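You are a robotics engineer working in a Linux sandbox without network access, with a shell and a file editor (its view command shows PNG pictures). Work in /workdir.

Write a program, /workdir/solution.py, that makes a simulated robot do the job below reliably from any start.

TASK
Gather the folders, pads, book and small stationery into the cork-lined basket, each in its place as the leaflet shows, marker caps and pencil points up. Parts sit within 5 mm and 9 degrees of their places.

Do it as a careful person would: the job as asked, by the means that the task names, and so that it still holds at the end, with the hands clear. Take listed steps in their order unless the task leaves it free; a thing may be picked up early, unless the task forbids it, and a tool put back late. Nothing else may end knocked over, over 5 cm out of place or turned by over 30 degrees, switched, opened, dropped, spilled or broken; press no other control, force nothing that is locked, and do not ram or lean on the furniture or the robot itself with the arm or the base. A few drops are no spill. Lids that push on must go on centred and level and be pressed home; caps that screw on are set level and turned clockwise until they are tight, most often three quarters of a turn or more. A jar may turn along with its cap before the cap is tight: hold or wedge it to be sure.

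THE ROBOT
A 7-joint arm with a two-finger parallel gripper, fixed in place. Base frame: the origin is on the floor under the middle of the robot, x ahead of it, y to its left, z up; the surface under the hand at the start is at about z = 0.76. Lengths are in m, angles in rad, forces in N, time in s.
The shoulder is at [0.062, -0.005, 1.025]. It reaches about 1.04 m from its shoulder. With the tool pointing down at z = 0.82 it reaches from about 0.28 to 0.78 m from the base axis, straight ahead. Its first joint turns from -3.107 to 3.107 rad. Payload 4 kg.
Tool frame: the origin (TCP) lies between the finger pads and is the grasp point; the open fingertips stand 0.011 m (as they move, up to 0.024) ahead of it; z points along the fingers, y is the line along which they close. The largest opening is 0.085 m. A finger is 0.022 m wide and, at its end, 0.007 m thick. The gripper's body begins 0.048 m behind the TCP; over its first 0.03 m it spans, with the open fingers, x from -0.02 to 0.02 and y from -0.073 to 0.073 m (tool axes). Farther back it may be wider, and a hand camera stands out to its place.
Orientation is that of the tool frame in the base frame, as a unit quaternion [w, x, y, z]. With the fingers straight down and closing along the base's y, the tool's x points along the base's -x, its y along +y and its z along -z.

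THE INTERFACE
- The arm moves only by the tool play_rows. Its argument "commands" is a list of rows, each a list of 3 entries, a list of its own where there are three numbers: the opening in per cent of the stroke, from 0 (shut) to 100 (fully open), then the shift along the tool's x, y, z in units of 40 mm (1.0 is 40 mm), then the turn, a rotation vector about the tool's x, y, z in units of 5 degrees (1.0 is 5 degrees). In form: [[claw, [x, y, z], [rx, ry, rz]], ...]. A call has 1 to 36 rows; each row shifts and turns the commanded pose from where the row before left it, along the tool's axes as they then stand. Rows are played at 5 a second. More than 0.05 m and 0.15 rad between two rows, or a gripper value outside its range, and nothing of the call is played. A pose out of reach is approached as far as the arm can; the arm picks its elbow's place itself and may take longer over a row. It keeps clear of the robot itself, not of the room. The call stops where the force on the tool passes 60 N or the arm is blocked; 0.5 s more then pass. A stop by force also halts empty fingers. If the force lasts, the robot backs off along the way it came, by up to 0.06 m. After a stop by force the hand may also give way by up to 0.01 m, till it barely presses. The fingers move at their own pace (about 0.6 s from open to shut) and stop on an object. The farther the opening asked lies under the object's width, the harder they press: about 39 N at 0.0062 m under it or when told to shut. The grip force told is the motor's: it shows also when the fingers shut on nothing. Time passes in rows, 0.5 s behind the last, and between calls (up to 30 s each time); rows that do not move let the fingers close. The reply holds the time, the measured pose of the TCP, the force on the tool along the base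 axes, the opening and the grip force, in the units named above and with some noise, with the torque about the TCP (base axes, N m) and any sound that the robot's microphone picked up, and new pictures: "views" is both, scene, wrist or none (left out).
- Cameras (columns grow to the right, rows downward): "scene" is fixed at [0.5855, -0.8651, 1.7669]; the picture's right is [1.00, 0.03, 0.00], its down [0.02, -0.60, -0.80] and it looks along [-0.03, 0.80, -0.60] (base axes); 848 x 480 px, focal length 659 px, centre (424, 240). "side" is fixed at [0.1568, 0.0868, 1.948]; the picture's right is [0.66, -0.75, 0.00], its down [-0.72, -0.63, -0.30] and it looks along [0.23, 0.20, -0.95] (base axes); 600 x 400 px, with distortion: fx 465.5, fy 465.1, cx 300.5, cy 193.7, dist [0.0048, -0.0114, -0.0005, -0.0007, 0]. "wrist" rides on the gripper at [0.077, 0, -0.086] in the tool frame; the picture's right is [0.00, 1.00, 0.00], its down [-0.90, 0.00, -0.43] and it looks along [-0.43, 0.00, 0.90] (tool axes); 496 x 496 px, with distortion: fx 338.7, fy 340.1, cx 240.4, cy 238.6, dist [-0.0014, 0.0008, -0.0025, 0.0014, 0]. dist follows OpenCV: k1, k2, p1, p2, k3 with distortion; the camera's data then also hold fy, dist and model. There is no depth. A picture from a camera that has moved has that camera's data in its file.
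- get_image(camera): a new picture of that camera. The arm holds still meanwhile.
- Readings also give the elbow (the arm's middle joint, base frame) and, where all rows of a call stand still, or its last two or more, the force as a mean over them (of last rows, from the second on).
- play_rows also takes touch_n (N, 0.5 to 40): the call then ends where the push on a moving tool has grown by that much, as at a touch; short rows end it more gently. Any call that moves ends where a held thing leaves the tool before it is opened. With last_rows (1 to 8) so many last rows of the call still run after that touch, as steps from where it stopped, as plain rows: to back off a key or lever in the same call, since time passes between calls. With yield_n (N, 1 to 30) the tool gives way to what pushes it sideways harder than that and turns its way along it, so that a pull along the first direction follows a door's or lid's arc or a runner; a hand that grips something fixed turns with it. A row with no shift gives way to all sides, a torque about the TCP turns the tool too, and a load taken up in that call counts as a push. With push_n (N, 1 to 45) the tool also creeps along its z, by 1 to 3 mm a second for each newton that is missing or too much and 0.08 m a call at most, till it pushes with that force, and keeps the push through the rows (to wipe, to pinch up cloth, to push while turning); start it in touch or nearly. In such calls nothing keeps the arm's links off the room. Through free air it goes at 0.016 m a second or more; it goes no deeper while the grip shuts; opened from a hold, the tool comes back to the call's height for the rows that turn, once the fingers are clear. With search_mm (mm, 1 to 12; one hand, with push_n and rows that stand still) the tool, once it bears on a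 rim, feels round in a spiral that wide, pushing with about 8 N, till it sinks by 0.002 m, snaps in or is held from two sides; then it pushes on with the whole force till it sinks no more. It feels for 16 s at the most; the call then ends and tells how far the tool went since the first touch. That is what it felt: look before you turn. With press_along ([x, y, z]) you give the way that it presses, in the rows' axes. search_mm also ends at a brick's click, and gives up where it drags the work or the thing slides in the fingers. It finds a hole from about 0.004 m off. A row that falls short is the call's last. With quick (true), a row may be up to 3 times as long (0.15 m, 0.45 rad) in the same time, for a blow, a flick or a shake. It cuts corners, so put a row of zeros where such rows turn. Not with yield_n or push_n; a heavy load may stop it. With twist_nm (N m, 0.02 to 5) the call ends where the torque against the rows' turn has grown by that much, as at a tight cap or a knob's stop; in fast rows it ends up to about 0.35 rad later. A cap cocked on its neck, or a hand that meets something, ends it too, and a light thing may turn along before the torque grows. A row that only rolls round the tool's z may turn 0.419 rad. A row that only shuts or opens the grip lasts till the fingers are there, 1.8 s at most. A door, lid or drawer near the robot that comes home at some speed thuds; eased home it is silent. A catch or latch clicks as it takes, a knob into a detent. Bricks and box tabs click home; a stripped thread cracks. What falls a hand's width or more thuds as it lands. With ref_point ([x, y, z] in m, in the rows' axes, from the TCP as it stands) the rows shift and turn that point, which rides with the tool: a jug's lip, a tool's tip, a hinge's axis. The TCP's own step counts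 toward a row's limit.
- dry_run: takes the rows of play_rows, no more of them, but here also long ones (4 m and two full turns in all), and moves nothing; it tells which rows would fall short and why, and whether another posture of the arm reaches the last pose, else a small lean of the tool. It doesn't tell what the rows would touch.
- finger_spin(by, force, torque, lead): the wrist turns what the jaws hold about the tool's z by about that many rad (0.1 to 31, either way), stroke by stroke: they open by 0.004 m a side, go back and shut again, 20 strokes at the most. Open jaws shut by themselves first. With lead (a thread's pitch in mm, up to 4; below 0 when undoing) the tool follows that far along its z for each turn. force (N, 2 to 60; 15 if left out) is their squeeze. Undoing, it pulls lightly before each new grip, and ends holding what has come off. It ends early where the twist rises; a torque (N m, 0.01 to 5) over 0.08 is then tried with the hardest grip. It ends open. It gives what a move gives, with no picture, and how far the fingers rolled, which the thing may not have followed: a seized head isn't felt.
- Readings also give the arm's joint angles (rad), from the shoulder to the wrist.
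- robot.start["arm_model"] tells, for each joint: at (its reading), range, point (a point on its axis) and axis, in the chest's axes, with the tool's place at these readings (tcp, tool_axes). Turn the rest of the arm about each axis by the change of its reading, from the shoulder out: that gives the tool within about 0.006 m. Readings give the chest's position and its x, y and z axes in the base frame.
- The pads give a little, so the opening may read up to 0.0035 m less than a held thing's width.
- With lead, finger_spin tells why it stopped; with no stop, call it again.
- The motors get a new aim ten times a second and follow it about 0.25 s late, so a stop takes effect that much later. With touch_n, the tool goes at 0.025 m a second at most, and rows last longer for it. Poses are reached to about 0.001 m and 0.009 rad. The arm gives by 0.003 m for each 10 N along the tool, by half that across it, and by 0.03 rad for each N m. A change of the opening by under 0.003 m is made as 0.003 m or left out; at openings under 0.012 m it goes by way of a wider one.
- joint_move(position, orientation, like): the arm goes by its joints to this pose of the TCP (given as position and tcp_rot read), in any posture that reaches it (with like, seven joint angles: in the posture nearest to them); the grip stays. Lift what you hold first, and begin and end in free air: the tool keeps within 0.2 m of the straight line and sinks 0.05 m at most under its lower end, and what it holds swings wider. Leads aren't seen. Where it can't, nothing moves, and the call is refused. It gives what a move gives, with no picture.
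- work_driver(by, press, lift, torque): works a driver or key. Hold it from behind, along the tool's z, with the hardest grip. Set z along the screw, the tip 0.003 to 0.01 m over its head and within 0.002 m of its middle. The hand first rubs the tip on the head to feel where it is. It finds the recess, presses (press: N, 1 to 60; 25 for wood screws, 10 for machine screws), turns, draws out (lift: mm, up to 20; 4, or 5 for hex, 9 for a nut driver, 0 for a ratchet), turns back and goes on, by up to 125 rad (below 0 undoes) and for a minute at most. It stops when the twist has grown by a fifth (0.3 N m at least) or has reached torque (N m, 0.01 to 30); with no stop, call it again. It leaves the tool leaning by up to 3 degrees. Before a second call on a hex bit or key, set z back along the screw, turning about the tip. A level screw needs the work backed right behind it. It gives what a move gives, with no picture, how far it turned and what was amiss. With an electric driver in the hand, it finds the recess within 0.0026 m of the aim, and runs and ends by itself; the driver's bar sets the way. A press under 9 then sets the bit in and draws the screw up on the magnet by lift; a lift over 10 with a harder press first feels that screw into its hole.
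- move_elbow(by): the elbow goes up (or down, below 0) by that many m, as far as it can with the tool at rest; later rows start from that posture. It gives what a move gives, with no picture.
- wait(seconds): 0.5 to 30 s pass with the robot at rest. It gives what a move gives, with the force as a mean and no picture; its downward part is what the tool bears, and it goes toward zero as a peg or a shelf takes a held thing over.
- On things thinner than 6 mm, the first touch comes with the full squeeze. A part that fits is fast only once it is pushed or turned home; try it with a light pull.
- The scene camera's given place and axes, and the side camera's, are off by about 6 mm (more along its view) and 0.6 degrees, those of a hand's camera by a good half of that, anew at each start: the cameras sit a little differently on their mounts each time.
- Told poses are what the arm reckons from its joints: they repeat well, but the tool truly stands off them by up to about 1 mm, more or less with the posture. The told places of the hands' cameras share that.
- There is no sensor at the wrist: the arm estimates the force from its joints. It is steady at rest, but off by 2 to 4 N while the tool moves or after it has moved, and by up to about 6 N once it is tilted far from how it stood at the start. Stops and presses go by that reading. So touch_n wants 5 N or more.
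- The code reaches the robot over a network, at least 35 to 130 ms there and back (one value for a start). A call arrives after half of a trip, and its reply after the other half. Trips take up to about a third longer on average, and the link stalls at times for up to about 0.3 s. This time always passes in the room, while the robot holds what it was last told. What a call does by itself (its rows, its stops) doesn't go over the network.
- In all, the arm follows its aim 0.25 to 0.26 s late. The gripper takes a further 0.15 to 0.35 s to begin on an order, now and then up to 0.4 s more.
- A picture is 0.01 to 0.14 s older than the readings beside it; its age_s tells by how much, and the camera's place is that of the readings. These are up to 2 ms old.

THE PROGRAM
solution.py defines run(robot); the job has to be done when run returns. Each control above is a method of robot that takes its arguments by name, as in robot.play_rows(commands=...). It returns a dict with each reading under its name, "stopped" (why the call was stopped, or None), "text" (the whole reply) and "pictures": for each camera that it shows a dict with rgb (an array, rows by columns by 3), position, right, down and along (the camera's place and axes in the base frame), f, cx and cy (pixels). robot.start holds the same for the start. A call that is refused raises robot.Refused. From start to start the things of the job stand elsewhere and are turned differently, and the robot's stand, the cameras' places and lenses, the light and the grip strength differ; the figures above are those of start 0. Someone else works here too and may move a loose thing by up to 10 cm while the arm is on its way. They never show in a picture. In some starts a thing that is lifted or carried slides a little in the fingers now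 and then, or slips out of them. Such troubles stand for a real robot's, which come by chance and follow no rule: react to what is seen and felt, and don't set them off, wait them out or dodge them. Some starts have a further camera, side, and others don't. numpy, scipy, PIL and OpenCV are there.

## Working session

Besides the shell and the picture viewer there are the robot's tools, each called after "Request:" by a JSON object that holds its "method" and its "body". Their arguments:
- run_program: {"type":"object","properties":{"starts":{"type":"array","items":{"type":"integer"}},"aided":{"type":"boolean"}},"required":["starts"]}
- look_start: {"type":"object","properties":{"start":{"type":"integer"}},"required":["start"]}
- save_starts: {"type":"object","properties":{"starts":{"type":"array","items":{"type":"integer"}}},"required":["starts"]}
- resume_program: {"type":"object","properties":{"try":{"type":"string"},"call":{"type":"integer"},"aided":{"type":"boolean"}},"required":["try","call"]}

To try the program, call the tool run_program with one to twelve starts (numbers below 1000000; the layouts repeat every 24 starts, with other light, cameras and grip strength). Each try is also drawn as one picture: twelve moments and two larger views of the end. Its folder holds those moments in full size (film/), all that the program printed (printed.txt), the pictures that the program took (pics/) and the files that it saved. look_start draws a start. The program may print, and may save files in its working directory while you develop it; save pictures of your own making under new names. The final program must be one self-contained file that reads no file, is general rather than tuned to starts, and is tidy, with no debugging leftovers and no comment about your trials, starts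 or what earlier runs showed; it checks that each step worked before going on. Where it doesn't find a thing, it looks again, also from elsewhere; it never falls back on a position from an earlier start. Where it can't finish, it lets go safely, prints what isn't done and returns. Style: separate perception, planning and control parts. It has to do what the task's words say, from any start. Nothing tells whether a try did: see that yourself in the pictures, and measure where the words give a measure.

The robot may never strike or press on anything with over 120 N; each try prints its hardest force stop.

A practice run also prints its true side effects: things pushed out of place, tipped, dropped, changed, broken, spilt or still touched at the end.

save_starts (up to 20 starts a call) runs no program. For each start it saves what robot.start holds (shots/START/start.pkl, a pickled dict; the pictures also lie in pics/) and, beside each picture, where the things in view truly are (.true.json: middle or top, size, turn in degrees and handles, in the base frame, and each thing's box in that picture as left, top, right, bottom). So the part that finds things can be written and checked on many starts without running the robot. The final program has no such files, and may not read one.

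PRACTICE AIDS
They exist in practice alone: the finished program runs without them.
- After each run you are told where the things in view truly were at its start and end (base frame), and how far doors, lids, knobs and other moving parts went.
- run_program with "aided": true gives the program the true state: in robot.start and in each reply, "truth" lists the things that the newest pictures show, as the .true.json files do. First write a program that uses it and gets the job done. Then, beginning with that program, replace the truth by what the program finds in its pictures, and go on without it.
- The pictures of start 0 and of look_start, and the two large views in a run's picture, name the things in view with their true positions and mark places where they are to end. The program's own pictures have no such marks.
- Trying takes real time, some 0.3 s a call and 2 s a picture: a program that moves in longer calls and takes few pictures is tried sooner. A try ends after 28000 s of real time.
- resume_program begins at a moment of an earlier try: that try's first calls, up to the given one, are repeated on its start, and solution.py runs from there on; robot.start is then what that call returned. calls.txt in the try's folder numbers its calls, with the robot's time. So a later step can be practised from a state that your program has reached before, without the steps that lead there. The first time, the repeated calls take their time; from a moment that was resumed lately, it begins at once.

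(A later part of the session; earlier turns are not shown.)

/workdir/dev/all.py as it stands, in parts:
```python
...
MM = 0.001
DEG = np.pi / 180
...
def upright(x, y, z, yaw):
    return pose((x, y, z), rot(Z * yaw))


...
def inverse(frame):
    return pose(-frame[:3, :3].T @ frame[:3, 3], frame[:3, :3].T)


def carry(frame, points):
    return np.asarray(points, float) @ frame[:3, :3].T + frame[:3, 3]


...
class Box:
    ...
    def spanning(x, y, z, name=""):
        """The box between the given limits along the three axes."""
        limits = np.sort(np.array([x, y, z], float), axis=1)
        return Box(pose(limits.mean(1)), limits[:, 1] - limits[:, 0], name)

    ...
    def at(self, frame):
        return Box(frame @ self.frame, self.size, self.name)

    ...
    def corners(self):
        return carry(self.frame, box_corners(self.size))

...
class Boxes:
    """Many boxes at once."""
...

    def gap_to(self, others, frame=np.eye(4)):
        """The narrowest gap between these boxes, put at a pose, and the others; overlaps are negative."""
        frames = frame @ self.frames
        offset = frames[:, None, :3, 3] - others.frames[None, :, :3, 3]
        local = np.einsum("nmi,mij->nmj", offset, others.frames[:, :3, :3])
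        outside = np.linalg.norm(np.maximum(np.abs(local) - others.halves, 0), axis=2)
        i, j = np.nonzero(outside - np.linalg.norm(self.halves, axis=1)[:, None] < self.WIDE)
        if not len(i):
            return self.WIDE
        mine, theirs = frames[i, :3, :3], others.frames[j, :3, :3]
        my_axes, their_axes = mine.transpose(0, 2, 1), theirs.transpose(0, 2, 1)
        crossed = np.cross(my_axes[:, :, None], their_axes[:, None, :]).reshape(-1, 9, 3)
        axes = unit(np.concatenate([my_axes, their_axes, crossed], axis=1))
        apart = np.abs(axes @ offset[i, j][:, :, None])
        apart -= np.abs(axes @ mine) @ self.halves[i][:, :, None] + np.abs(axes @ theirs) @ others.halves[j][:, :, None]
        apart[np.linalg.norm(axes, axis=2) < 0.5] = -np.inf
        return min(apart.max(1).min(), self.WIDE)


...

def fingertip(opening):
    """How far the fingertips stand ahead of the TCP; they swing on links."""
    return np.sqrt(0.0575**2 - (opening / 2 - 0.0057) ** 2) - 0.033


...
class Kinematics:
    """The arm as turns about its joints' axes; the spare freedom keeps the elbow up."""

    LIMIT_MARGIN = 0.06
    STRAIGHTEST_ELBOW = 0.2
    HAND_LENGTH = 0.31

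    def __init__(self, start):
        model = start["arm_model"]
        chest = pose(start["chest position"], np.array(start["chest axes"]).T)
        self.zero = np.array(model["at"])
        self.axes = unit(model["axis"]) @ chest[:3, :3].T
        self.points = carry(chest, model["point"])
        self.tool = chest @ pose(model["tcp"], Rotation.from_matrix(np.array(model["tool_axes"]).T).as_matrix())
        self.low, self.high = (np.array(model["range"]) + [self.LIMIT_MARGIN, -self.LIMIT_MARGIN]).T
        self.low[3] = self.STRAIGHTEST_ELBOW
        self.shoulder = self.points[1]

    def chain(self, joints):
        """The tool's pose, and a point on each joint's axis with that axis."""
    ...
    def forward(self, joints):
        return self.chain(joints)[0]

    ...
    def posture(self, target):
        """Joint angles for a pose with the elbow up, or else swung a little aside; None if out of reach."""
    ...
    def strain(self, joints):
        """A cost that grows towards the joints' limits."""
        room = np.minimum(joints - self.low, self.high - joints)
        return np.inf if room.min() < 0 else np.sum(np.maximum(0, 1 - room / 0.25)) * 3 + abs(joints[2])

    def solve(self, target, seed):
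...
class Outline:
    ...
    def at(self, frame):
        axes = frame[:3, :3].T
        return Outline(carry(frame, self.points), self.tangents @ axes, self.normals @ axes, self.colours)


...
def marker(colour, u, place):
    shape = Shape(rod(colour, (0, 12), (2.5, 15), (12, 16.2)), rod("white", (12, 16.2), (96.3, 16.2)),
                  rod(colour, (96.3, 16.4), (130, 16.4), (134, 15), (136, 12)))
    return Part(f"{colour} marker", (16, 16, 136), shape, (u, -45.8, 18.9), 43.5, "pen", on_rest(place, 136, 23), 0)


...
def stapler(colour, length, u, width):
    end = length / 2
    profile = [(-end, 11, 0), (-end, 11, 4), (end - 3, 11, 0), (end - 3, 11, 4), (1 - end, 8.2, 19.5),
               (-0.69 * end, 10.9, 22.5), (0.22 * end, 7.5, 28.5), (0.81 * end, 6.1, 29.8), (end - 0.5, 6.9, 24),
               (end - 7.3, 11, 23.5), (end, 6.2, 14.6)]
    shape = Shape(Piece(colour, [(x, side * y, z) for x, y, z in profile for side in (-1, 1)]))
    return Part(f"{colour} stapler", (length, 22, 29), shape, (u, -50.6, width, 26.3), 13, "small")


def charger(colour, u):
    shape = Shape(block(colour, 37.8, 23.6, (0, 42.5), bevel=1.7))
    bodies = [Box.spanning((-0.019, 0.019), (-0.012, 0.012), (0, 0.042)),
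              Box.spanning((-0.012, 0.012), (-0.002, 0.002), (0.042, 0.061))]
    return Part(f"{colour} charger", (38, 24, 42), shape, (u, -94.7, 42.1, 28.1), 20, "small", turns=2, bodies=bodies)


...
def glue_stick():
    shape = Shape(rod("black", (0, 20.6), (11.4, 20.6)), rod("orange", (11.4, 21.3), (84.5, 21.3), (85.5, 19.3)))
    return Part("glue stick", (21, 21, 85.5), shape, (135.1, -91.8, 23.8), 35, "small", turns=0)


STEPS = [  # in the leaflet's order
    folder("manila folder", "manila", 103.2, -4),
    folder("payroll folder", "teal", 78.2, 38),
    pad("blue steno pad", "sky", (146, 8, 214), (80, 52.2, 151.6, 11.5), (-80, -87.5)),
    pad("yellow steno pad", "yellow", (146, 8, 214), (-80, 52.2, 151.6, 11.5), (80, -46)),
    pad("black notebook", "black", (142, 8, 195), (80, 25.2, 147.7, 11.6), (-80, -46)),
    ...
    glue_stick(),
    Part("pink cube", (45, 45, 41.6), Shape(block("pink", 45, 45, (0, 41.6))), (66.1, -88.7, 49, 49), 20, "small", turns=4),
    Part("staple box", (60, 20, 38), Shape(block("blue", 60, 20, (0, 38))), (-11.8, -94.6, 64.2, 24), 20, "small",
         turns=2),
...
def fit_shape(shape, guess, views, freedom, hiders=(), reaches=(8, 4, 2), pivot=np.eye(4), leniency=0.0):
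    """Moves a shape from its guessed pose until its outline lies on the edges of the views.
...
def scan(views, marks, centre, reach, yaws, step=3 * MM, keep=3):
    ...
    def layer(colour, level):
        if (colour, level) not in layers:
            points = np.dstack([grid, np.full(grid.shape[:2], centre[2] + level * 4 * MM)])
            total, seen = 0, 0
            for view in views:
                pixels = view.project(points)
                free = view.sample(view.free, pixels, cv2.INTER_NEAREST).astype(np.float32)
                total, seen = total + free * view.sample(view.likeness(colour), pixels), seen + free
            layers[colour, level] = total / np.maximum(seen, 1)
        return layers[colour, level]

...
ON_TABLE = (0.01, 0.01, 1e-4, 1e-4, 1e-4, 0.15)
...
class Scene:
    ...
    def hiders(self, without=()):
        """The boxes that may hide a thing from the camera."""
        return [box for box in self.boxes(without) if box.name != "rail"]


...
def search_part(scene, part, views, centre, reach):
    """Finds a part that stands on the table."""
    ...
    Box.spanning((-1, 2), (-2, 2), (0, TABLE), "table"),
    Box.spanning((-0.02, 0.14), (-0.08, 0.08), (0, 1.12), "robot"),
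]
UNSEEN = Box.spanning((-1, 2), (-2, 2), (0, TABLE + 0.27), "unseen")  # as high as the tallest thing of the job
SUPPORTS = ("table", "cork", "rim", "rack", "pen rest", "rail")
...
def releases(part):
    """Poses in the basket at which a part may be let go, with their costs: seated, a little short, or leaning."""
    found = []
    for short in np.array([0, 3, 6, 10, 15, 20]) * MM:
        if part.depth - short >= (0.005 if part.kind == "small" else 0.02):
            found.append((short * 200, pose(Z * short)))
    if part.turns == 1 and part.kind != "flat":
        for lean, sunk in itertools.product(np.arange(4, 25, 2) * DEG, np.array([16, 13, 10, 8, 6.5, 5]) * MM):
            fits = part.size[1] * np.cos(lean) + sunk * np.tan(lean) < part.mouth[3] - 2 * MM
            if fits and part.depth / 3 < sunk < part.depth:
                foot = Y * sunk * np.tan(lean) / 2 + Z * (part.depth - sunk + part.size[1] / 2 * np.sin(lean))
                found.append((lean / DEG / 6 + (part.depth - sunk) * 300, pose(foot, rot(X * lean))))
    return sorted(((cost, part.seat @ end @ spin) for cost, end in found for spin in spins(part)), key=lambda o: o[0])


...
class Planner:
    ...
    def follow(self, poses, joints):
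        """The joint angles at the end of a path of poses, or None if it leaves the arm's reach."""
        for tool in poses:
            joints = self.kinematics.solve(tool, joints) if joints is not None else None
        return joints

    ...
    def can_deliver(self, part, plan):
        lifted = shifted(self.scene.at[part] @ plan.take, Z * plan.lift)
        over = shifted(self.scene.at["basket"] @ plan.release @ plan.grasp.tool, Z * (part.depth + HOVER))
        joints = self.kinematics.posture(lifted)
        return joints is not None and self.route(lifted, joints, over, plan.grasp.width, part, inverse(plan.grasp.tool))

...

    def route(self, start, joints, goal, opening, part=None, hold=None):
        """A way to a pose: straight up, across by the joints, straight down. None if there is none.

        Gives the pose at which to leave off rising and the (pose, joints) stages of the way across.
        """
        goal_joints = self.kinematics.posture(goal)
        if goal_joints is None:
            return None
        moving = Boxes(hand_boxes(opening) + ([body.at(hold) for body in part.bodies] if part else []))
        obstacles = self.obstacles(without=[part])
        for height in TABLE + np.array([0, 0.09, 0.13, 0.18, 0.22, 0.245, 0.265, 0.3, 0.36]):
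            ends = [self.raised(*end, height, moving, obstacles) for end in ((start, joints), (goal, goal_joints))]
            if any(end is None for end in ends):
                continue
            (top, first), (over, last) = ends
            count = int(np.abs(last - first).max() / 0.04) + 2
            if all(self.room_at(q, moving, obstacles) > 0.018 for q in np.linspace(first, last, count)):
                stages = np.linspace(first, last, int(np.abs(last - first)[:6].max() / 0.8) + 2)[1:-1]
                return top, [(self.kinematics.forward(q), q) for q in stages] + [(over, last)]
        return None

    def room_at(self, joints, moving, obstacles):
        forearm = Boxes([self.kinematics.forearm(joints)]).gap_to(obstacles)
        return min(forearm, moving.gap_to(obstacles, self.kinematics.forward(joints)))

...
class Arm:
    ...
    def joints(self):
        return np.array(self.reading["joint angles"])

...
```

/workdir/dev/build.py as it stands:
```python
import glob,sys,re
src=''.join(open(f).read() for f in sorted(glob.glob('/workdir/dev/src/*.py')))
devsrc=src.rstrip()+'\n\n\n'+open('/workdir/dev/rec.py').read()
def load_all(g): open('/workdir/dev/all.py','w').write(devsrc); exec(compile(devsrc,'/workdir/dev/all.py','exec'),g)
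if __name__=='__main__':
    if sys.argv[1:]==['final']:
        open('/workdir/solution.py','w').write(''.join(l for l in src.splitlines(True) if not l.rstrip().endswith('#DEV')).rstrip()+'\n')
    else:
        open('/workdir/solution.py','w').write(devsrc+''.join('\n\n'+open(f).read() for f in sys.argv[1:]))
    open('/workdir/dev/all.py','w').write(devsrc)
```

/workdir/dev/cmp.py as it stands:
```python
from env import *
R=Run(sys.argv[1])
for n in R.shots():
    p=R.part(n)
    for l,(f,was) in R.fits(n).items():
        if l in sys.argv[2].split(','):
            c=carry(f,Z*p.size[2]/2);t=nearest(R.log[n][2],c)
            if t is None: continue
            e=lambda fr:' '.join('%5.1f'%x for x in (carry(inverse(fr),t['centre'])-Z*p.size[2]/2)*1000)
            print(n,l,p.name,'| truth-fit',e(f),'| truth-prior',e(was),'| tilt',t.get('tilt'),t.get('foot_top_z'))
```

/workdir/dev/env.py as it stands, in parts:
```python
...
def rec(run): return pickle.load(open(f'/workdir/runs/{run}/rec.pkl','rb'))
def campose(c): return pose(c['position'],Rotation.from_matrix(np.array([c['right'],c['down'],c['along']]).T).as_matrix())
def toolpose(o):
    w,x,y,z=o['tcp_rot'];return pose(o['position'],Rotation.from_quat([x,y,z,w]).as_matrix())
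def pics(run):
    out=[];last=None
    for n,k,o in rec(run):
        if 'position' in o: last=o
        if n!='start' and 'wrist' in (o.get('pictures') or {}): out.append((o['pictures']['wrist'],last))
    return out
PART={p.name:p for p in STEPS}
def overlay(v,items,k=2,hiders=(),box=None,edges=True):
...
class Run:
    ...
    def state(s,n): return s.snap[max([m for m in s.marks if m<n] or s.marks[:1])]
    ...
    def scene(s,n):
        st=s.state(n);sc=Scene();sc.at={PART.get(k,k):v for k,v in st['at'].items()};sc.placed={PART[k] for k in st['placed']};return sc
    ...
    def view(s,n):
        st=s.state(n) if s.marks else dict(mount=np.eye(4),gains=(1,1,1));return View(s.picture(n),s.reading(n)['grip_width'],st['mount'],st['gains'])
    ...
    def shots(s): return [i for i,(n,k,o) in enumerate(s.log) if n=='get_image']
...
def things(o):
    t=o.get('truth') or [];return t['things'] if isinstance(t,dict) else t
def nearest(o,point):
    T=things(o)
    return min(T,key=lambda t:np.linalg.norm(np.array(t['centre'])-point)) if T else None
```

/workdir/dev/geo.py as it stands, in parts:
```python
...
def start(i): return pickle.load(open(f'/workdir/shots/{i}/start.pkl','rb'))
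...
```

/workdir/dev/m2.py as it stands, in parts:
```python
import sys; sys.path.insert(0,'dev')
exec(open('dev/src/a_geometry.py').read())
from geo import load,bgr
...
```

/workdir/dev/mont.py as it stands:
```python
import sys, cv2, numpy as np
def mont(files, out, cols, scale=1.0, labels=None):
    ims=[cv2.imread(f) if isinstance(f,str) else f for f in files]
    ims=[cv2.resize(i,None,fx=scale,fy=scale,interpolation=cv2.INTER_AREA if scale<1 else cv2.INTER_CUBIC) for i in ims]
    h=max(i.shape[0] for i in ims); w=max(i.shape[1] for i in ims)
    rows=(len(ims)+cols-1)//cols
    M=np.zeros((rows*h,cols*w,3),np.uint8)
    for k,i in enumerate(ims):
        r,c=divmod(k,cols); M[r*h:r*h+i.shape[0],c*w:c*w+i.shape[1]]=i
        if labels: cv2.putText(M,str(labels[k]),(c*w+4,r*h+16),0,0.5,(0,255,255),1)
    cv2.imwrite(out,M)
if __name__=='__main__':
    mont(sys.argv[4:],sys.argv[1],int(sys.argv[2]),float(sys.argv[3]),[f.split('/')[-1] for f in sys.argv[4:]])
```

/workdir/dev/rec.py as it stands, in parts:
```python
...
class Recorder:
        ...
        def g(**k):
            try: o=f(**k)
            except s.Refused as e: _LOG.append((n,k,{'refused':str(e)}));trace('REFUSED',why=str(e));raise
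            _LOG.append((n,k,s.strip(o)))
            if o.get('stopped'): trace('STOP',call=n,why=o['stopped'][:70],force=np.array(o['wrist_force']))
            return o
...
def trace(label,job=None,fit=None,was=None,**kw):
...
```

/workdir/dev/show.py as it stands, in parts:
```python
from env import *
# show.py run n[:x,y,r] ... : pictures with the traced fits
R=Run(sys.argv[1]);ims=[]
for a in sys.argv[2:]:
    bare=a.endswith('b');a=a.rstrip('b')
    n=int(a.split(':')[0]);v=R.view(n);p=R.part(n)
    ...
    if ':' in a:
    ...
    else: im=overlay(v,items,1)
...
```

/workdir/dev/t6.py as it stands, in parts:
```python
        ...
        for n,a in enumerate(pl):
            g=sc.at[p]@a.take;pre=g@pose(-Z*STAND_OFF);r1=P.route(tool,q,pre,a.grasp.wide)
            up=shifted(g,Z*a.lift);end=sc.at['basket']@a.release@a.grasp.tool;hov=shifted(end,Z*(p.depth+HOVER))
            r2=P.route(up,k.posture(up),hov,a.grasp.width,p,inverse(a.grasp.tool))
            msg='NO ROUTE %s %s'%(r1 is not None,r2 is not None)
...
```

View /workdir/dev/a.png

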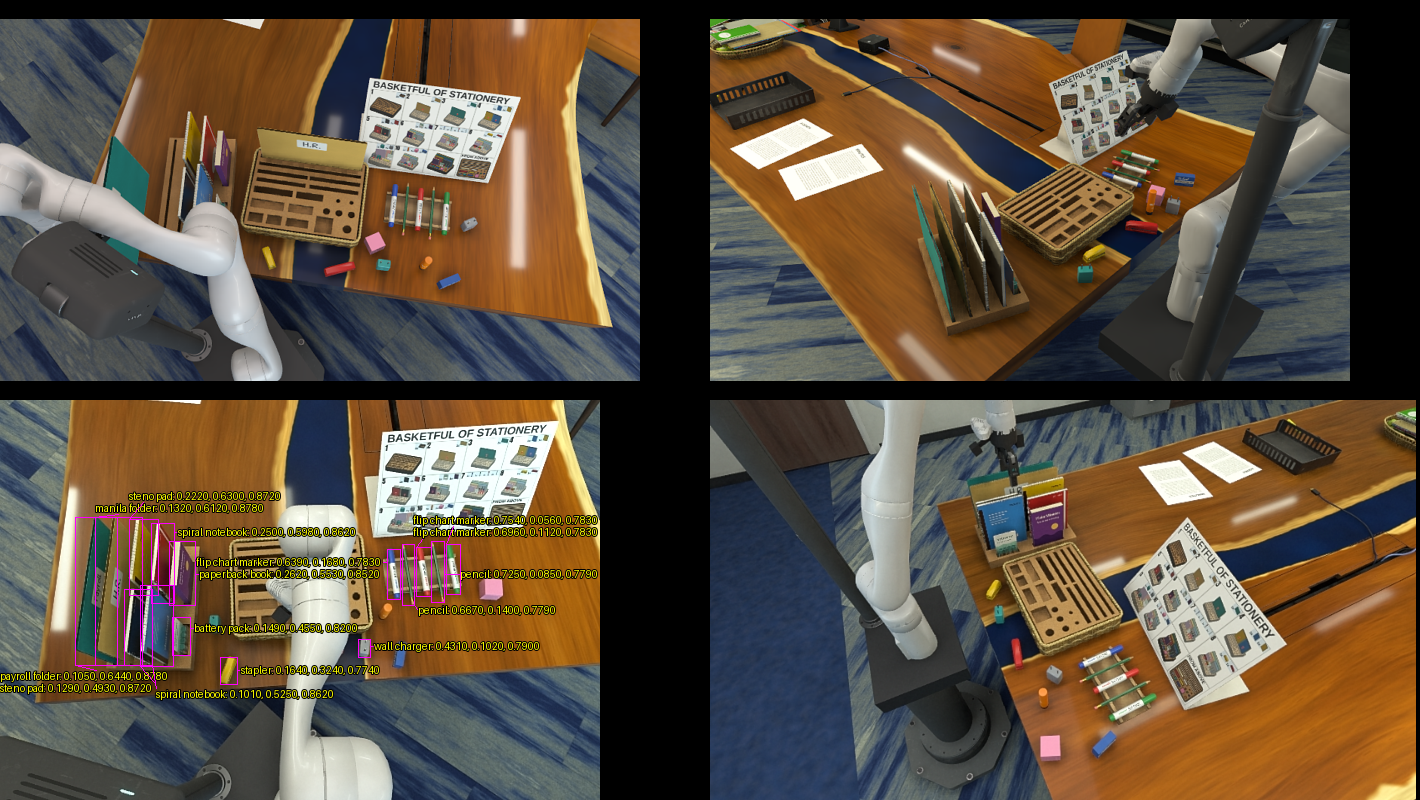

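```bash
cd /workdir && cat > dev/t9.py <<'EOF'
from env import *
def proj(c,P):
    T=campose(c);l=carry(inverse(T),P);return np.c_[l[:,0]/l[:,2]*c['f']+c['cx'],l[:,1]/l[:,2]*c.get('fy',c['f'])+c['cy']],l[:,2]
boxes=eval(sys.argv[1]);ims=[]
for s,cam in ((1,'scene'),(2,'scene'),(3,'scene'),(7,'scene'),(8,'scene'),(9,'scene'),(1,'side'),(6,'side'),(7,'side')):
    c=start(s)['pictures'][cam];im=np.ascontiguousarray(np.uint8(255*(c['rgb'][:,:,::-1]/255)**.7))
    for b in boxes:
        C=b.corners()
        for i in range(8):
            for j in (1,2,4):
                if not i&j:
                    px,d=proj(c,np.linspace(C[i],C[i|j],30));px=px[d>0.05]
                    if len(px)>1: cv2.polylines(im,[px.astype(np.int32)],False,(0,255,0),1)
    im=cv2.resize(im,(int(im.shape[1]*290/im.shape[0]),290),interpolation=cv2.INTER_AREA);im=cv2.copyMakeBorder(im,0,0,0,515-im.shape[1],0);cv2.putText(im,f'{s} {cam}',(4,16),0,.6,(0,255,255),2);ims.append(im)
cv2.imwrite('dev/a.png',np.vstack([np.hstack(ims[i:i+3]) for i in (0,3,6)]))
EOF
python3 dev/t9.py "[Box.spanning((-.13,-.07),(.09,.15),(.74,1.55)),Box.spanning((-.16,-.0),(.05,.25),(1.55,1.7))]"
```

```text
(no output)
```

View /workdir/dev/a.png

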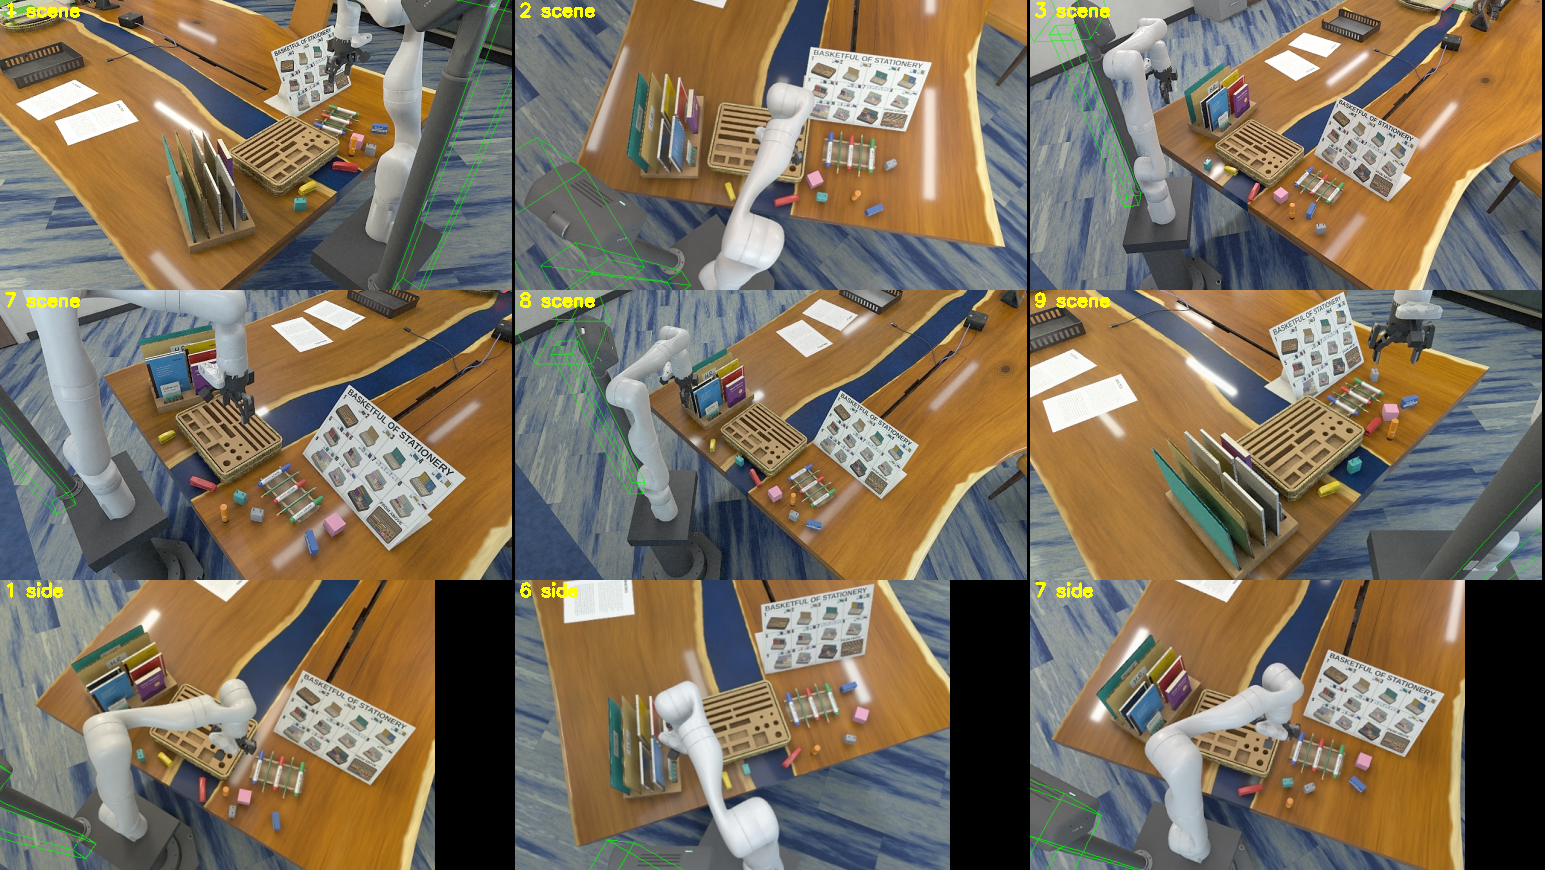

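```bash
cd /workdir && sed -i "s/for s,cam in .*/for s,cam in ((1,'scene'),(2,'scene'),(3,'scene'),(8,'scene'),(6,'side'),(7,'side')):/; s/for i in (0,3,6)/for i in (0,3)/" dev/t9.py && python3 dev/t9.py "[Box.spanning((-.095,-.035),(.125,.185),(.74,1.55)),Box.spanning((-.13,.04),(.06,.25),(1.52,1.7))]"
```

```text
(no output)
```

View /workdir/dev/a.png

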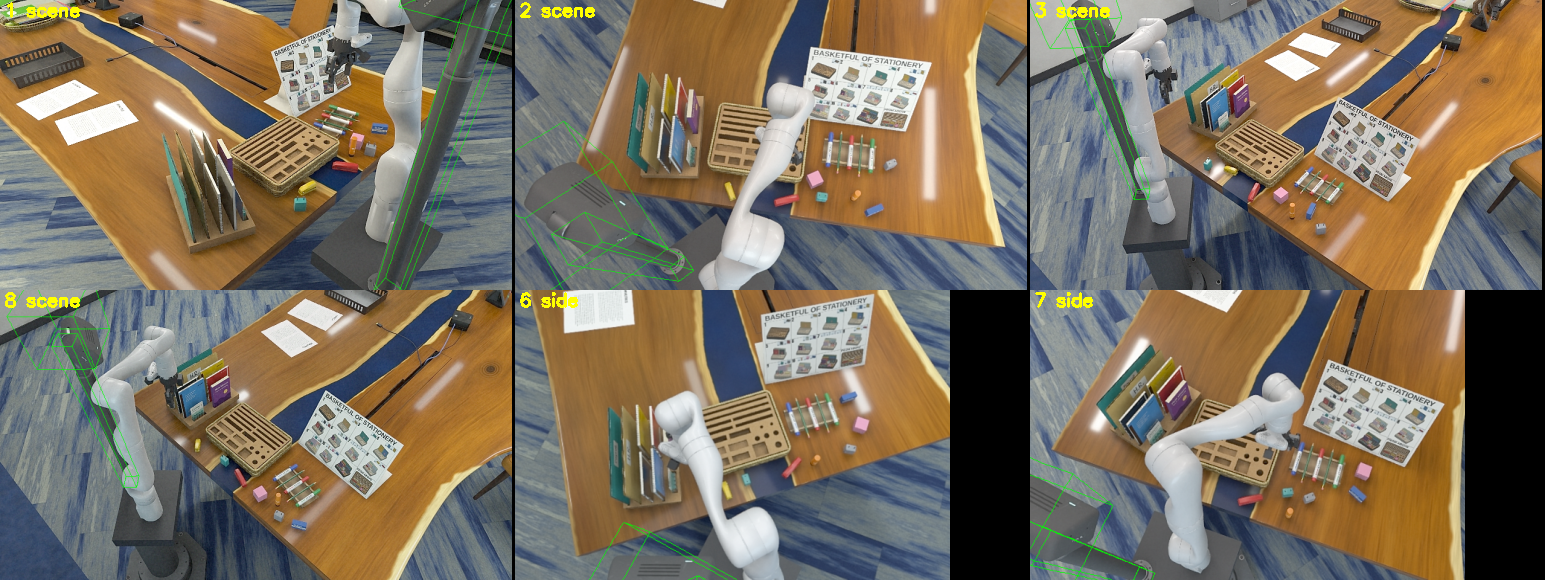

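```bash
cd /workdir && python3 dev/cmp.py 009_start0 track,seated | cut -c1-120 | tail -18; python3 dev/show.py 009_start0 397 339 349 352 368 371 387 390 327
```

```text
203 seated book | truth-fit   2.8   1.0   5.4 | truth-prior   0.3   1.3   1.1 | tilt 0 [0.773, 0.948]
208 track left pencil | truth-fit  -0.0   1.2   0.4 | truth-prior  -0.0   1.2  -0.1 | tilt 90 [0.774, 0.784]
226 seated left pencil | truth-fit  -4.1   4.7   2.7 | truth-prior  -2.0   6.4   0.8 | tilt 5 [0.773, 0.948]
234 track right pencil | truth-fit  -0.0   0.9  -0.1 | truth-prior  -0.0   0.6  -0.1 | tilt 90 [0.774, 0.784]
251 seated right pencil | truth-fit  -2.1   3.8  -1.2 | truth-prior   0.4   0.7   0.8 | tilt 0 [0.773, 0.948]
260 track red marker | truth-fit   0.0   1.1  -0.4 | truth-prior  -0.0  -0.5  -0.1 | tilt 90 [0.773, 0.792]
278 seated red marker | truth-fit   1.0   1.3  -1.2 | truth-prior   0.4  -0.2   6.4 | tilt 0 [0.778, 0.914]
287 track green marker | truth-fit  -0.0   0.4   0.3 | truth-prior  -0.0  -1.1  -0.2 | tilt 90 [0.773, 0.792]
304 seated green marker | truth-fit  -2.4   1.8  -1.5 | truth-prior  -0.6   0.5   6.3 | tilt 0 [0.778, 0.914]
313 track blue marker | truth-fit   0.0   1.2  -0.7 | truth-prior  -0.0  -0.6   0.6 | tilt 90 [0.773, 0.792]
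331 seated blue marker | truth-fit  -1.7   1.4  -2.3 | truth-prior  -1.1  -0.1   6.4 | tilt 0 [0.778, 0.914]
339 track yellow stapler | truth-fit  -1.4   1.2  -0.5 | truth-prior  -1.4   0.8  -0.5 | tilt 0 [0.76, 0.789]
353 seated yellow stapler | truth-fit  -0.2   0.2   1.0 | truth-prior  -0.9  -0.3   3.7 | tilt 0 [0.807, 0.836]
358 track red stapler | truth-fit   0.2  -0.7  -0.6 | truth-prior  -0.5  -0.7  -0.5 | tilt 0 [0.76, 0.789]
372 seated red stapler | truth-fit  -1.9  -0.8   0.5 | truth-prior  -1.7  -3.0   5.3 | tilt 0 [0.807, 0.836]
377 track teal charger | truth-fit  38.0 -112.9  39.9 | truth-prior  38.3 -113.0  40.0 | tilt 0 [0.807, 0.836]
391 seated teal charger | truth-fit -29.7  41.9  -1.7 | truth-prior -27.8  41.6   5.9 | tilt 0 [0.807, 0.836]
397 track grey charger | truth-fit 359.3 -109.9   9.0 | truth-prior 339.3 -158.4   9.0 | tilt 0 [0.76, 0.821]Traceback (most recent call last):
  File "/workdir/dev/show.py", line 6, in <module>
    n=int(a.split(':')[0]);v=R.view(n);p=R.part(n)
                             ~~~~~~^^^
  File "/workdir/dev/env.py", line 49, in view
    st=s.state(n) if s.marks else dict(mount=np.eye(4),gains=(1,1,1));return View(s.picture(n),s.reading(n)['grip_width'],st['mount'],st['gains'])
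                                                                                  ~~~~~~~~~^^^
  File "/workdir/dev/env.py", line 47, in picture
    p=dict(s.log[n][2]['pictures'][cam]);p['rgb']=cv2.imdecode(p['rgb'],1);return p
           ~~~~~~~~~~~~~~~~~~~~~~~^^^^^
KeyError: 'wrist'
```

View /workdir/dev/a.png

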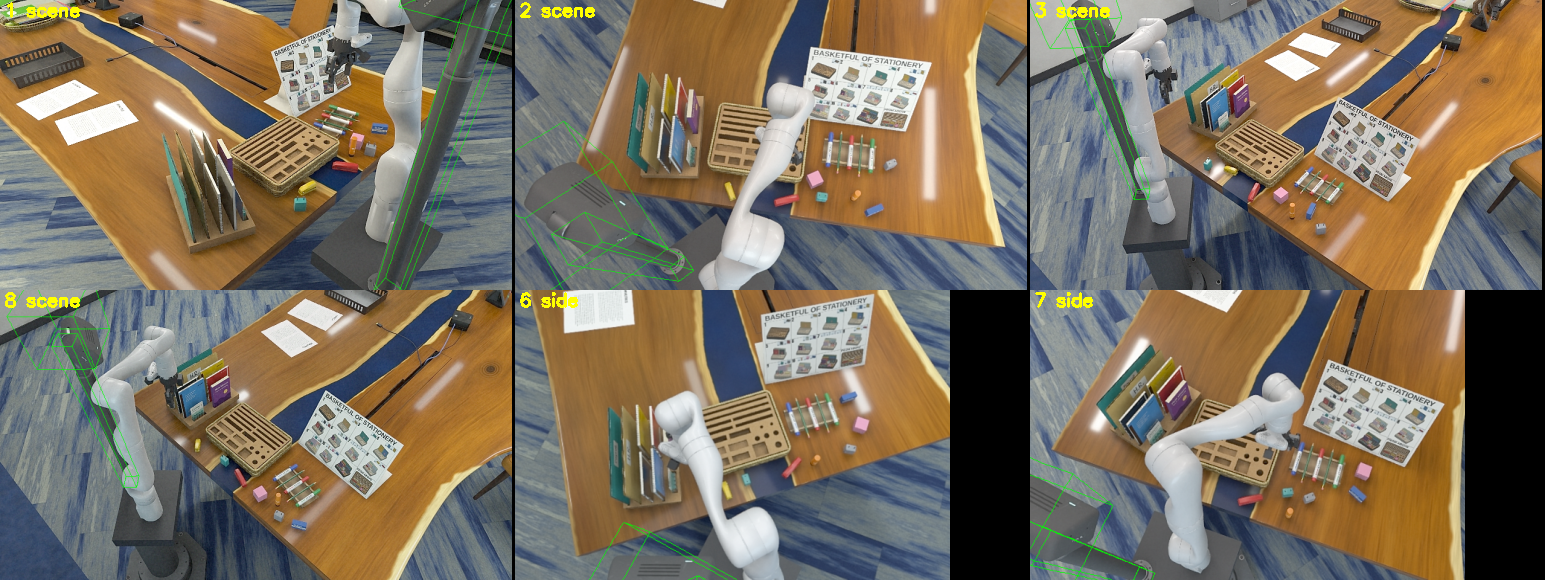

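```bash
cd /workdir && sed -i "s/    n=int(a.split(':')\[0\]);v=/    n=int(a.split(':')[0]);n=min(R.shots(),key=lambda m:abs(m-n));v=/" dev/show.py && python3 dev/show.py 009_start0 397 339 348 353 367 372 386 391 326
```

```text
(no output)
```

View /workdir/dev/a.png

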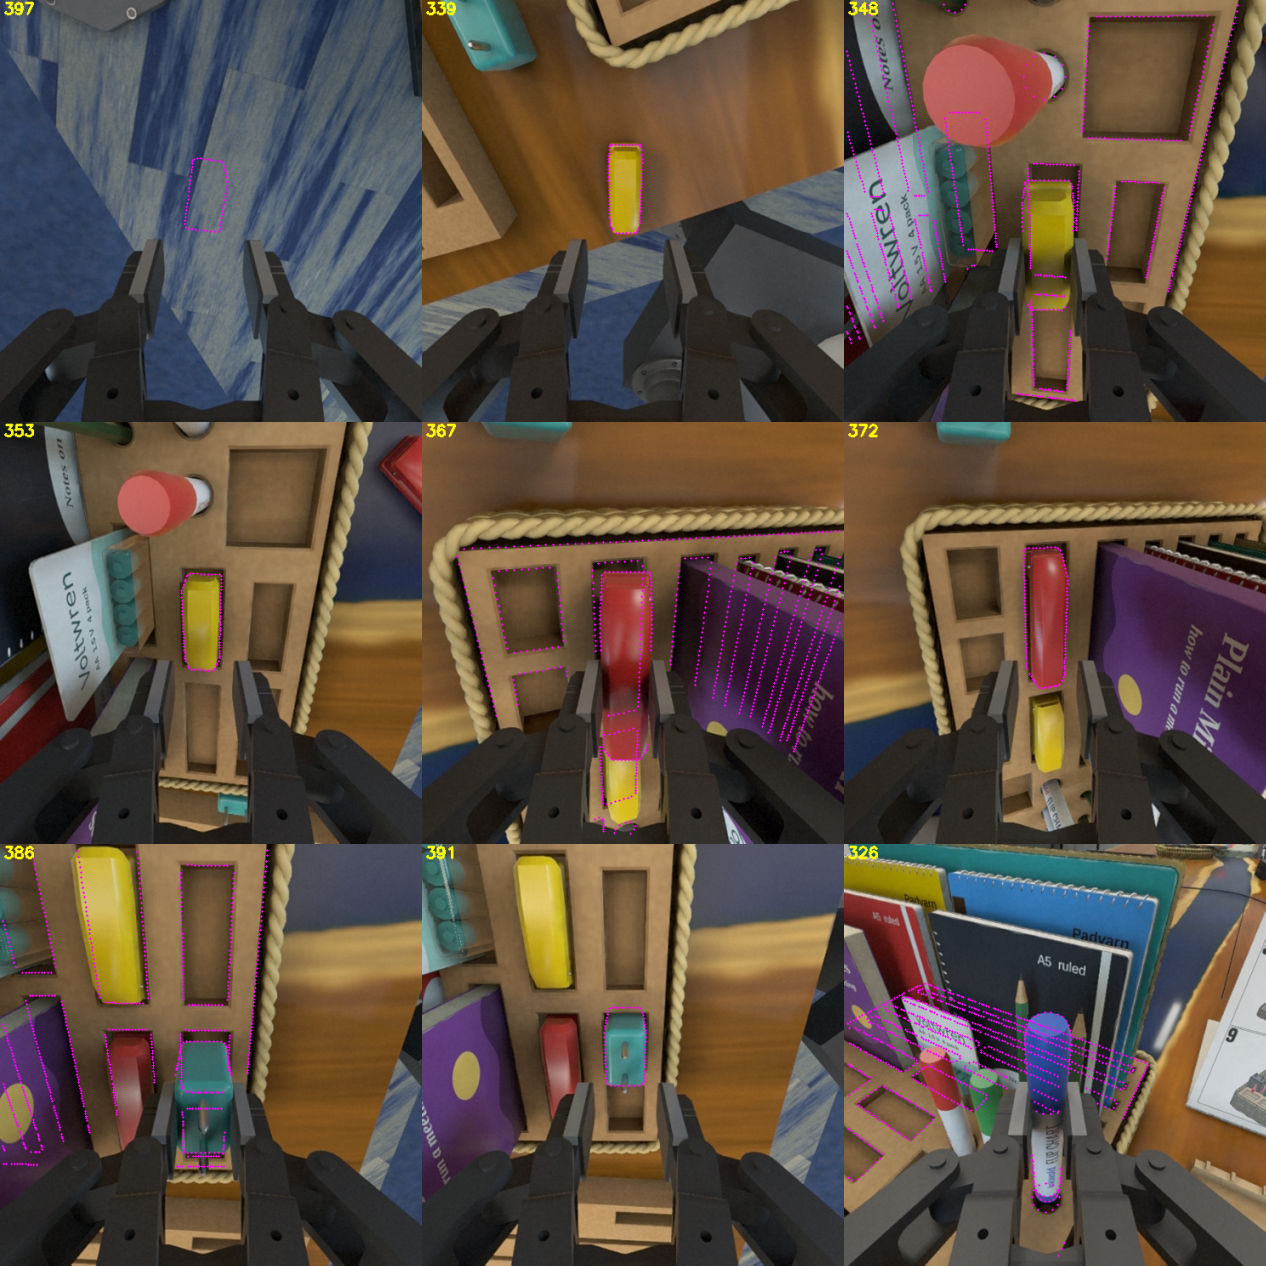

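```bash
cd /workdir && cat > dev/follow.py <<'EOF'
from env import *
# follow.py run partname [from to]: truth of a part per call, in the tool frame (change since grip) and basket frame
R=Run(sys.argv[1]);p=PART[sys.argv[2]];ms=[m for m in R.marks if R.snap[m]['label'][5:]==p.name];a=ms[0];b=min([m for m in R.marks if m>ms[-1]]+[len(R.log)-1])
st=R.snap[a];B=R.state(b+1)['at']['basket'];c=carry(st['at'][p.name],Z*p.size[2]/2);name=nearest(R.log[a+6][2],c)['name'];rel=None
if len(sys.argv)>3: lo,hi=int(sys.argv[3]),int(sys.argv[4])
else: lo,hi=a,b+2
for n in range(a,min(hi+1,len(R.log))):
    o=R.log[n][2]
    if 'position' not in o: continue
    T=toolpose(o);guess=c if rel is None else carry(T,rel)
    ts=[t for t in things(o) if t['name']==name]
    if not ts: continue
    t=min(ts,key=lambda t:np.linalg.norm(np.array(t['centre'])-guess));c=np.array(t['centre']);held=o['grip_force']>5
    r=carry(inverse(T),c);rel=r if held else None
    if n>=lo: print(n,R.log[n][0][:5],'t %.1f w %.1f g %.0f'%(o['time'],o['grip_width']*1000,o['grip_force']),'tool',(r*1000).round(1) if held else '','seat',((carry(inverse(B@p.seat),c)-Z*p.size[2]/2)*1000).round(1),'tilt',t.get('tilt'),'F',o['wrist_force'],(o['stopped'] or '')[:60])
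EOF
python3 dev/follow.py 009_start0 "left pencil" 208 228;python3 dev/follow.py 009_start0 "right pencil" 244 252
```

```text
209 play_ t 474.8 w 22.5 g 0 tool  seat [194.5  28.8 -80.5] tilt 90 F [-0.4, 2.9, 0.0] 
210 play_ t 478.4 w 22.5 g 0 tool  seat [194.5  28.8 -80.5] tilt 90 F [0.3, 3.3, -2.5] 
211 play_ t 479.7 w 6.7 g 38 tool [-19.9  -0.1  18.3] seat [194.5  28.8 -78.5] tilt 90 F [0.0, 3.1, -2.5] 
213 play_ t 481.8 w 6.7 g 38 tool [-19.4  -0.3  18.6] seat [195.2  29.5 -49.5] tilt 90 F [0.0, 1.3, -0.7] 
214 play_ t 484.9 w 6.7 g 38 tool [-20.    0.3  18.6] seat [171.4 -14.2 155.6] tilt 90 F [2.5, 3.2, -1.7] 
215 joint t 487.5 w 6.7 g 38 tool [-19.5  -0.3  18.3] seat [349.6  11.1 147.4] tilt 72 F [0.7, 1.1, -2.4] 
216 joint t 490.2 w 6.7 g 39 tool [-19.8  -0.2  18.4] seat [453.   45.  193.2] tilt 56 F [-1.6, 0.5, -1.9] 
217 joint t 492.8 w 6.7 g 38 tool [-19.3  -0.7  18.8] seat [417.   98.1 222.2] tilt 44 F [0.8, -0.9, -2.5] 
218 joint t 495.4 w 6.7 g 38 tool [-18.9  -0.7  18.6] seat [242.3 103.2 214.4] tilt 27 F [0.4, -0.1, -2.3] 
219 joint t 498.0 w 6.7 g 38 tool [-19.4   0.3  19.1] seat [  0.4  -1.3 233.8] tilt 0 F [3.0, -1.1, -4.0] 
220 play_ t 505.8 w 6.7 g 38 tool [-19.3  -0.3  19.2] seat [ 0.2 -1.4 55.8] tilt 0 F [-0.6, -0.7, -1.1] 
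222 play_ t 507.4 w 6.7 g 38 tool [-19.6   0.2  19.4] seat [ 0.9 -0.7 55.8] tilt 0 F [-0.7, -1.3, -1.7] 
223 play_ t 513.9 w 6.7 g 39 tool [-20.1   0.3  18.5] seat [ 1.5 -1.4  0.8] tilt 0 F [0.6, -3.3, -0.3] 
224 play_ t 515.3 w 12.7 g 0 tool  seat [-2.   6.4  0.8] tilt 5 F [1.1, -2.2, -2.4] 
225 play_ t 517.8 w 12.7 g 0 tool  seat [-2.   6.4  0.8] tilt 5 F [1.3, -0.1, -1.7] 
227 play_ t 520.3 w 12.7 g 0 tool  seat [-2.   6.4  0.8] tilt 5 F [0.1, -0.5, -3.3] 
228 joint t 523.3 w 12.7 g 0 tool  seat [-2.   6.4  0.8] tilt 5 F [-0.4, -0.2, -3.5] 
244 joint t 560.9 w 7.3 g 39 tool [-20.4   0.   17.1] seat [ -0.1   0.1 167.8] tilt 0 F [1.0, -2.5, -4.5] 
245 play_ t 566.2 w 7.3 g 38 tool [-20.4  -0.1  16.7] seat [-0.2 -0.  54.8] tilt 0 F [1.0, -1.8, -2.1] 
247 play_ t 567.7 w 7.3 g 39 tool [-20.7  -0.4  16.6] seat [-0.2 -0.  55.8] tilt 1 F [0.8, -1.5, -2.4] 
248 play_ t 574.1 w 7.3 g 38 tool [-20.5   0.1  16.8] seat [-0.3 -0.   3.8] tilt 1 F [1.6, -0.9, -2.0] 
249 play_ t 575.5 w 12.7 g 0 tool  seat [0.4 0.7 1.8] tilt 0 F [1.6, -1.0, -1.9] 
250 play_ t 578.0 w 12.7 g 0 tool  seat [0.4 0.7 0.8] tilt 0 F [1.0, -0.6, -4.6] 
252 play_ t 581.4 w 12.7 g 0 tool  seat [0.4 0.7 0.8] tilt 0 F [1.6, -0.5, -4.3] 
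```

```bash
cd /workdir
python3 - <<'EOF'
def sub(p,*pairs):
    p='/workdir/dev/src/'+p+'.py';s=open(p).read()
    for a,b in pairs:
        assert a in s,(p,a);s=s.replace(a,b)
    open(p,'w').write(s)
open('/workdir/dev/edit.py','w').write('''def sub(p,*pairs):
    p='/workdir/dev/src/'+p+'.py';s=open(p).read()
    for a,b in pairs:
        assert a in s,(p,a);s=s.replace(a,b)
    open(p,'w').write(s)
''')
sub('a_geometry',('''    def gap_to(self, others, frame=np.eye(4)):''','''    def distances(self, points):
        """From each point to each box."""
        local = np.einsum("nmi,mij->nmj", points[:, None] - self.frames[:, :3, 3], self.frames[:, :3, :3])
        return np.linalg.norm(np.maximum(np.abs(local) - self.halves, 0), axis=2)

    def gap_to(self, others, frame=np.eye(4)):'''),
('''        offset = frames[:, None, :3, 3] - others.frames[None, :, :3, 3]
        local = np.einsum("nmi,mij->nmj", offset, others.frames[:, :3, :3])
        outside = np.linalg.norm(np.maximum(np.abs(local) - others.halves, 0), axis=2)
        i, j = np.nonzero(outside - np.linalg.norm(self.halves, axis=1)[:, None] < self.WIDE)
''','''        i, j = np.nonzero(others.distances(frames[:, :3, 3]) - np.linalg.norm(self.halves, axis=1)[:, None] < self.WIDE)
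'''),("np.abs(axes @ offset[i, j][:, :, None])","np.abs(axes @ (frames[i, :3, 3:] - others.frames[j, :3, 3:]))"))
sub('b_robot',('''

def fingertip''','''MAST = [
    Box.spanning((-0.092, -0.028), (0.128, 0.192), (0.7, 1.55), "mast"),
    Box.spanning((-0.13, 0.04), (0.06, 0.26), (1.52, 1.72), "head"),
]


def fingertip'''),
('''        self.shoulder = self.points[1]
''','''        self.shoulder = self.points[1]
        self.mast = Boxes(MAST)
'''),
('''        """A cost that grows towards the joints' limits."""
        room = np.minimum(joints - self.low, self.high - joints)
        return np.inf if room.min() < 0 else np.sum(np.maximum(0, 1 - room / 0.25)) * 3 + abs(joints[2])
''','''        """A cost that grows towards the joints' limits and towards the robot's mast."""
        shoulder, elbow, wrist = self.chain(joints)[1][[1, 3, 5]]
        links = np.vstack([np.linspace(shoulder, elbow, 8), np.linspace(elbow, wrist, 7)])
        room = np.minimum(joints - self.low, self.high - joints) / 0.25
        room = np.r_[room, (self.mast.distances(links).min() - self.MAST_MARGIN) / 0.03]
        return np.inf if room.min() < 0 else np.sum(np.maximum(0, 1 - room)) * 3 + abs(joints[2])
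'''),("    STRAIGHTEST_ELBOW","    MAST_MARGIN = 0.085\n    STRAIGHTEST_ELBOW"))
sub('c2_things',('(u, -45.8, 18.9), 43.5,','(u, -45.8, 18.9), 38.5,'),('width, 26.3), 13,','width, 26.3), 9.5,'),('42.1, 28.1), 20,','42.1, 28.1), 14.5,'),('23.8), 35,','23.8), 28.5,'),('49, 49), 20,','49, 49), 14.5,'),('64.2, 24), 20,','64.2, 24), 14.5,'))
sub('e_planning',('''(0, 1.12), "robot"),
]''','''(0, 1.12), "robot"),
    *MAST,
]'''),
('''        return min(forearm, moving''','''        if not np.isfinite(self.kinematics.strain(joints)):
            return -np.inf
        return min(forearm, moving'''),
('''        """A way to a pose: straight up, across by the joints, straight down. None if there is none.

        Gives the pose at which to leave off rising and the (pose, joints) stages of the way across.
        """
        goal_joints = self.kinematics.posture(goal)
        if goal_joints is None:
            return None
''','''        """Ways to a pose, the lowest first: straight up, across by the joints, straight down.

        Each is the pose at which to leave off rising and the (pose, joints) stages of the way across.
        """
        goal_joints = self.kinematics.posture(goal)
        if goal_joints is None:
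            return
'''),('''                return top, [(self.kinematics.forward(q), q) for q in stages] + [(over, last)]
        return None
''','''                yield top, [(self.kinematics.forward(q), q) for q in stages] + [(over, last)]
'''),('def route(','def routes('),
('return joints is not None and self.route(lifted, joints, over, plan.grasp.width, part, inverse(plan.grasp.tool))','return joints is not None and any(self.routes(lifted, joints, over, plan.grasp.width, part, inverse(plan.grasp.tool)))'),
("np.array([0, 3, 6, 10, 15, 20]) * MM:","np.array([0, 2, 4, 6, 9, 12, 15, 18]) * MM:"),
("np.array([16, 13, 10, 8, 6.5, 5]) * MM","np.array([16, 13, 10, 8, 6.5, 5, 4]) * MM"),
)
sub('d2_fits',("total / np.maximum(seen, 1)","total / (seen + 0.3)"))
EOF
sed -i 's/r1=P.route(tool,q,pre,a.grasp.wide)/r1=next(P.routes(tool,q,pre,a.grasp.wide),None)/; s/r2=P.route(up,k.posture(up),hov,a.grasp.width,p,inverse(a.grasp.tool))/r2=next(P.routes(up,k.posture(up),hov,a.grasp.width,p,inverse(a.grasp.tool)),None)/' dev/t6.py
cat > dev/t10.py <<'EOF'
from env import *
R=Run('009_start0');V=[R.view(n) for n in R.shots() if 23<n<=44];sc=R.scene(45);B=sc.at['basket']
for p in STEPS[13:]: del sc.at[p]
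for p in STEPS[13:]:
    t=time.time();f=search_part(sc,p,V,carry(B,[.1,-.1,0]),.55)
    per=[fit_shape(p.shape,f.frame,[v],[1e-4]*6,sc.hiders([p]),(2,)) for v in V]
    print(p.name,'%.2f'%f.support,f.count,f.frame[:2,3],['%.2f/%d'%(g.support,g.count) for g in per],'%.1f'%(time.time()-t));sc.at[p]=f.frame
p=PART['grey charger'];g=upright(.431,.102,.76,33*DEG);f=fit_shape(p.shape,g,V,ON_TABLE,sc.hiders([p]));print(f.support,f.count)
mont([overlay(v,[(q.shape,sc.at[q]) for q in STEPS[13:]],1) for v in V],'dev/a.png',3,0.8)
EOF
python3 dev/t10.py; python3 dev/t6.py 0 1 5 8
```

```text
yellow stapler 0.75 62 [0.1656 0.3238] ['0.59/33', '0.94/29', '0.00/0', '0.00/0', '0.00/0'] 0.6
red stapler 0.91 112 [0.3476 0.1413] ['0.00/0', '0.92/40', '0.97/39', '0.82/33', '0.00/0'] 0.6
teal charger 0.59 56 [0.2278 0.429 ] ['0.39/29', '0.79/27', '0.00/0', '0.00/0', '0.00/0'] 0.5
grey charger 0.74 96 [0.4314 0.1015] ['0.00/0', '0.67/31', '0.96/23', '0.81/32', '0.35/10'] 0.5
glue stick 0.68 88 [0.5343 0.1188] ['0.00/0', '0.34/11', '0.53/33', '0.00/0', '0.85/43'] 0.6
pink cube 0.94 101 [ 0.7747 -0.0528] ['0.00/0', '0.00/0', '0.96/28', '0.91/36', '0.98/37'] 0.5
staple box 0.71 110 [0.4773 0.0218] ['0.00/0', '0.54/21', '0.89/28', '0.67/32', '0.72/29'] 0.4
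0.7405227568628477 96
start 0Traceback (most recent call last):
  File "/workdir/dev/t6.py", line 10, in <module>
    g=sc.at[p]@a.take;pre=g@pose(-Z*STAND_OFF);r1=next(P.routes(tool,q,pre,a.grasp.wide),None)
                                                  ~~~~^^^^^^^^^^^^^^^^^^^^^^^^^^^^^^^^^^^^^^^^
  File "/workdir/dev/all.py", line 1260, in routes
    count = int(np.abs(last - first).max() / 0.04) + 2
                       ~~~~~^~~~~~~
TypeError: unsupported operand type(s) for -: 'float' and 'NoneType'
```

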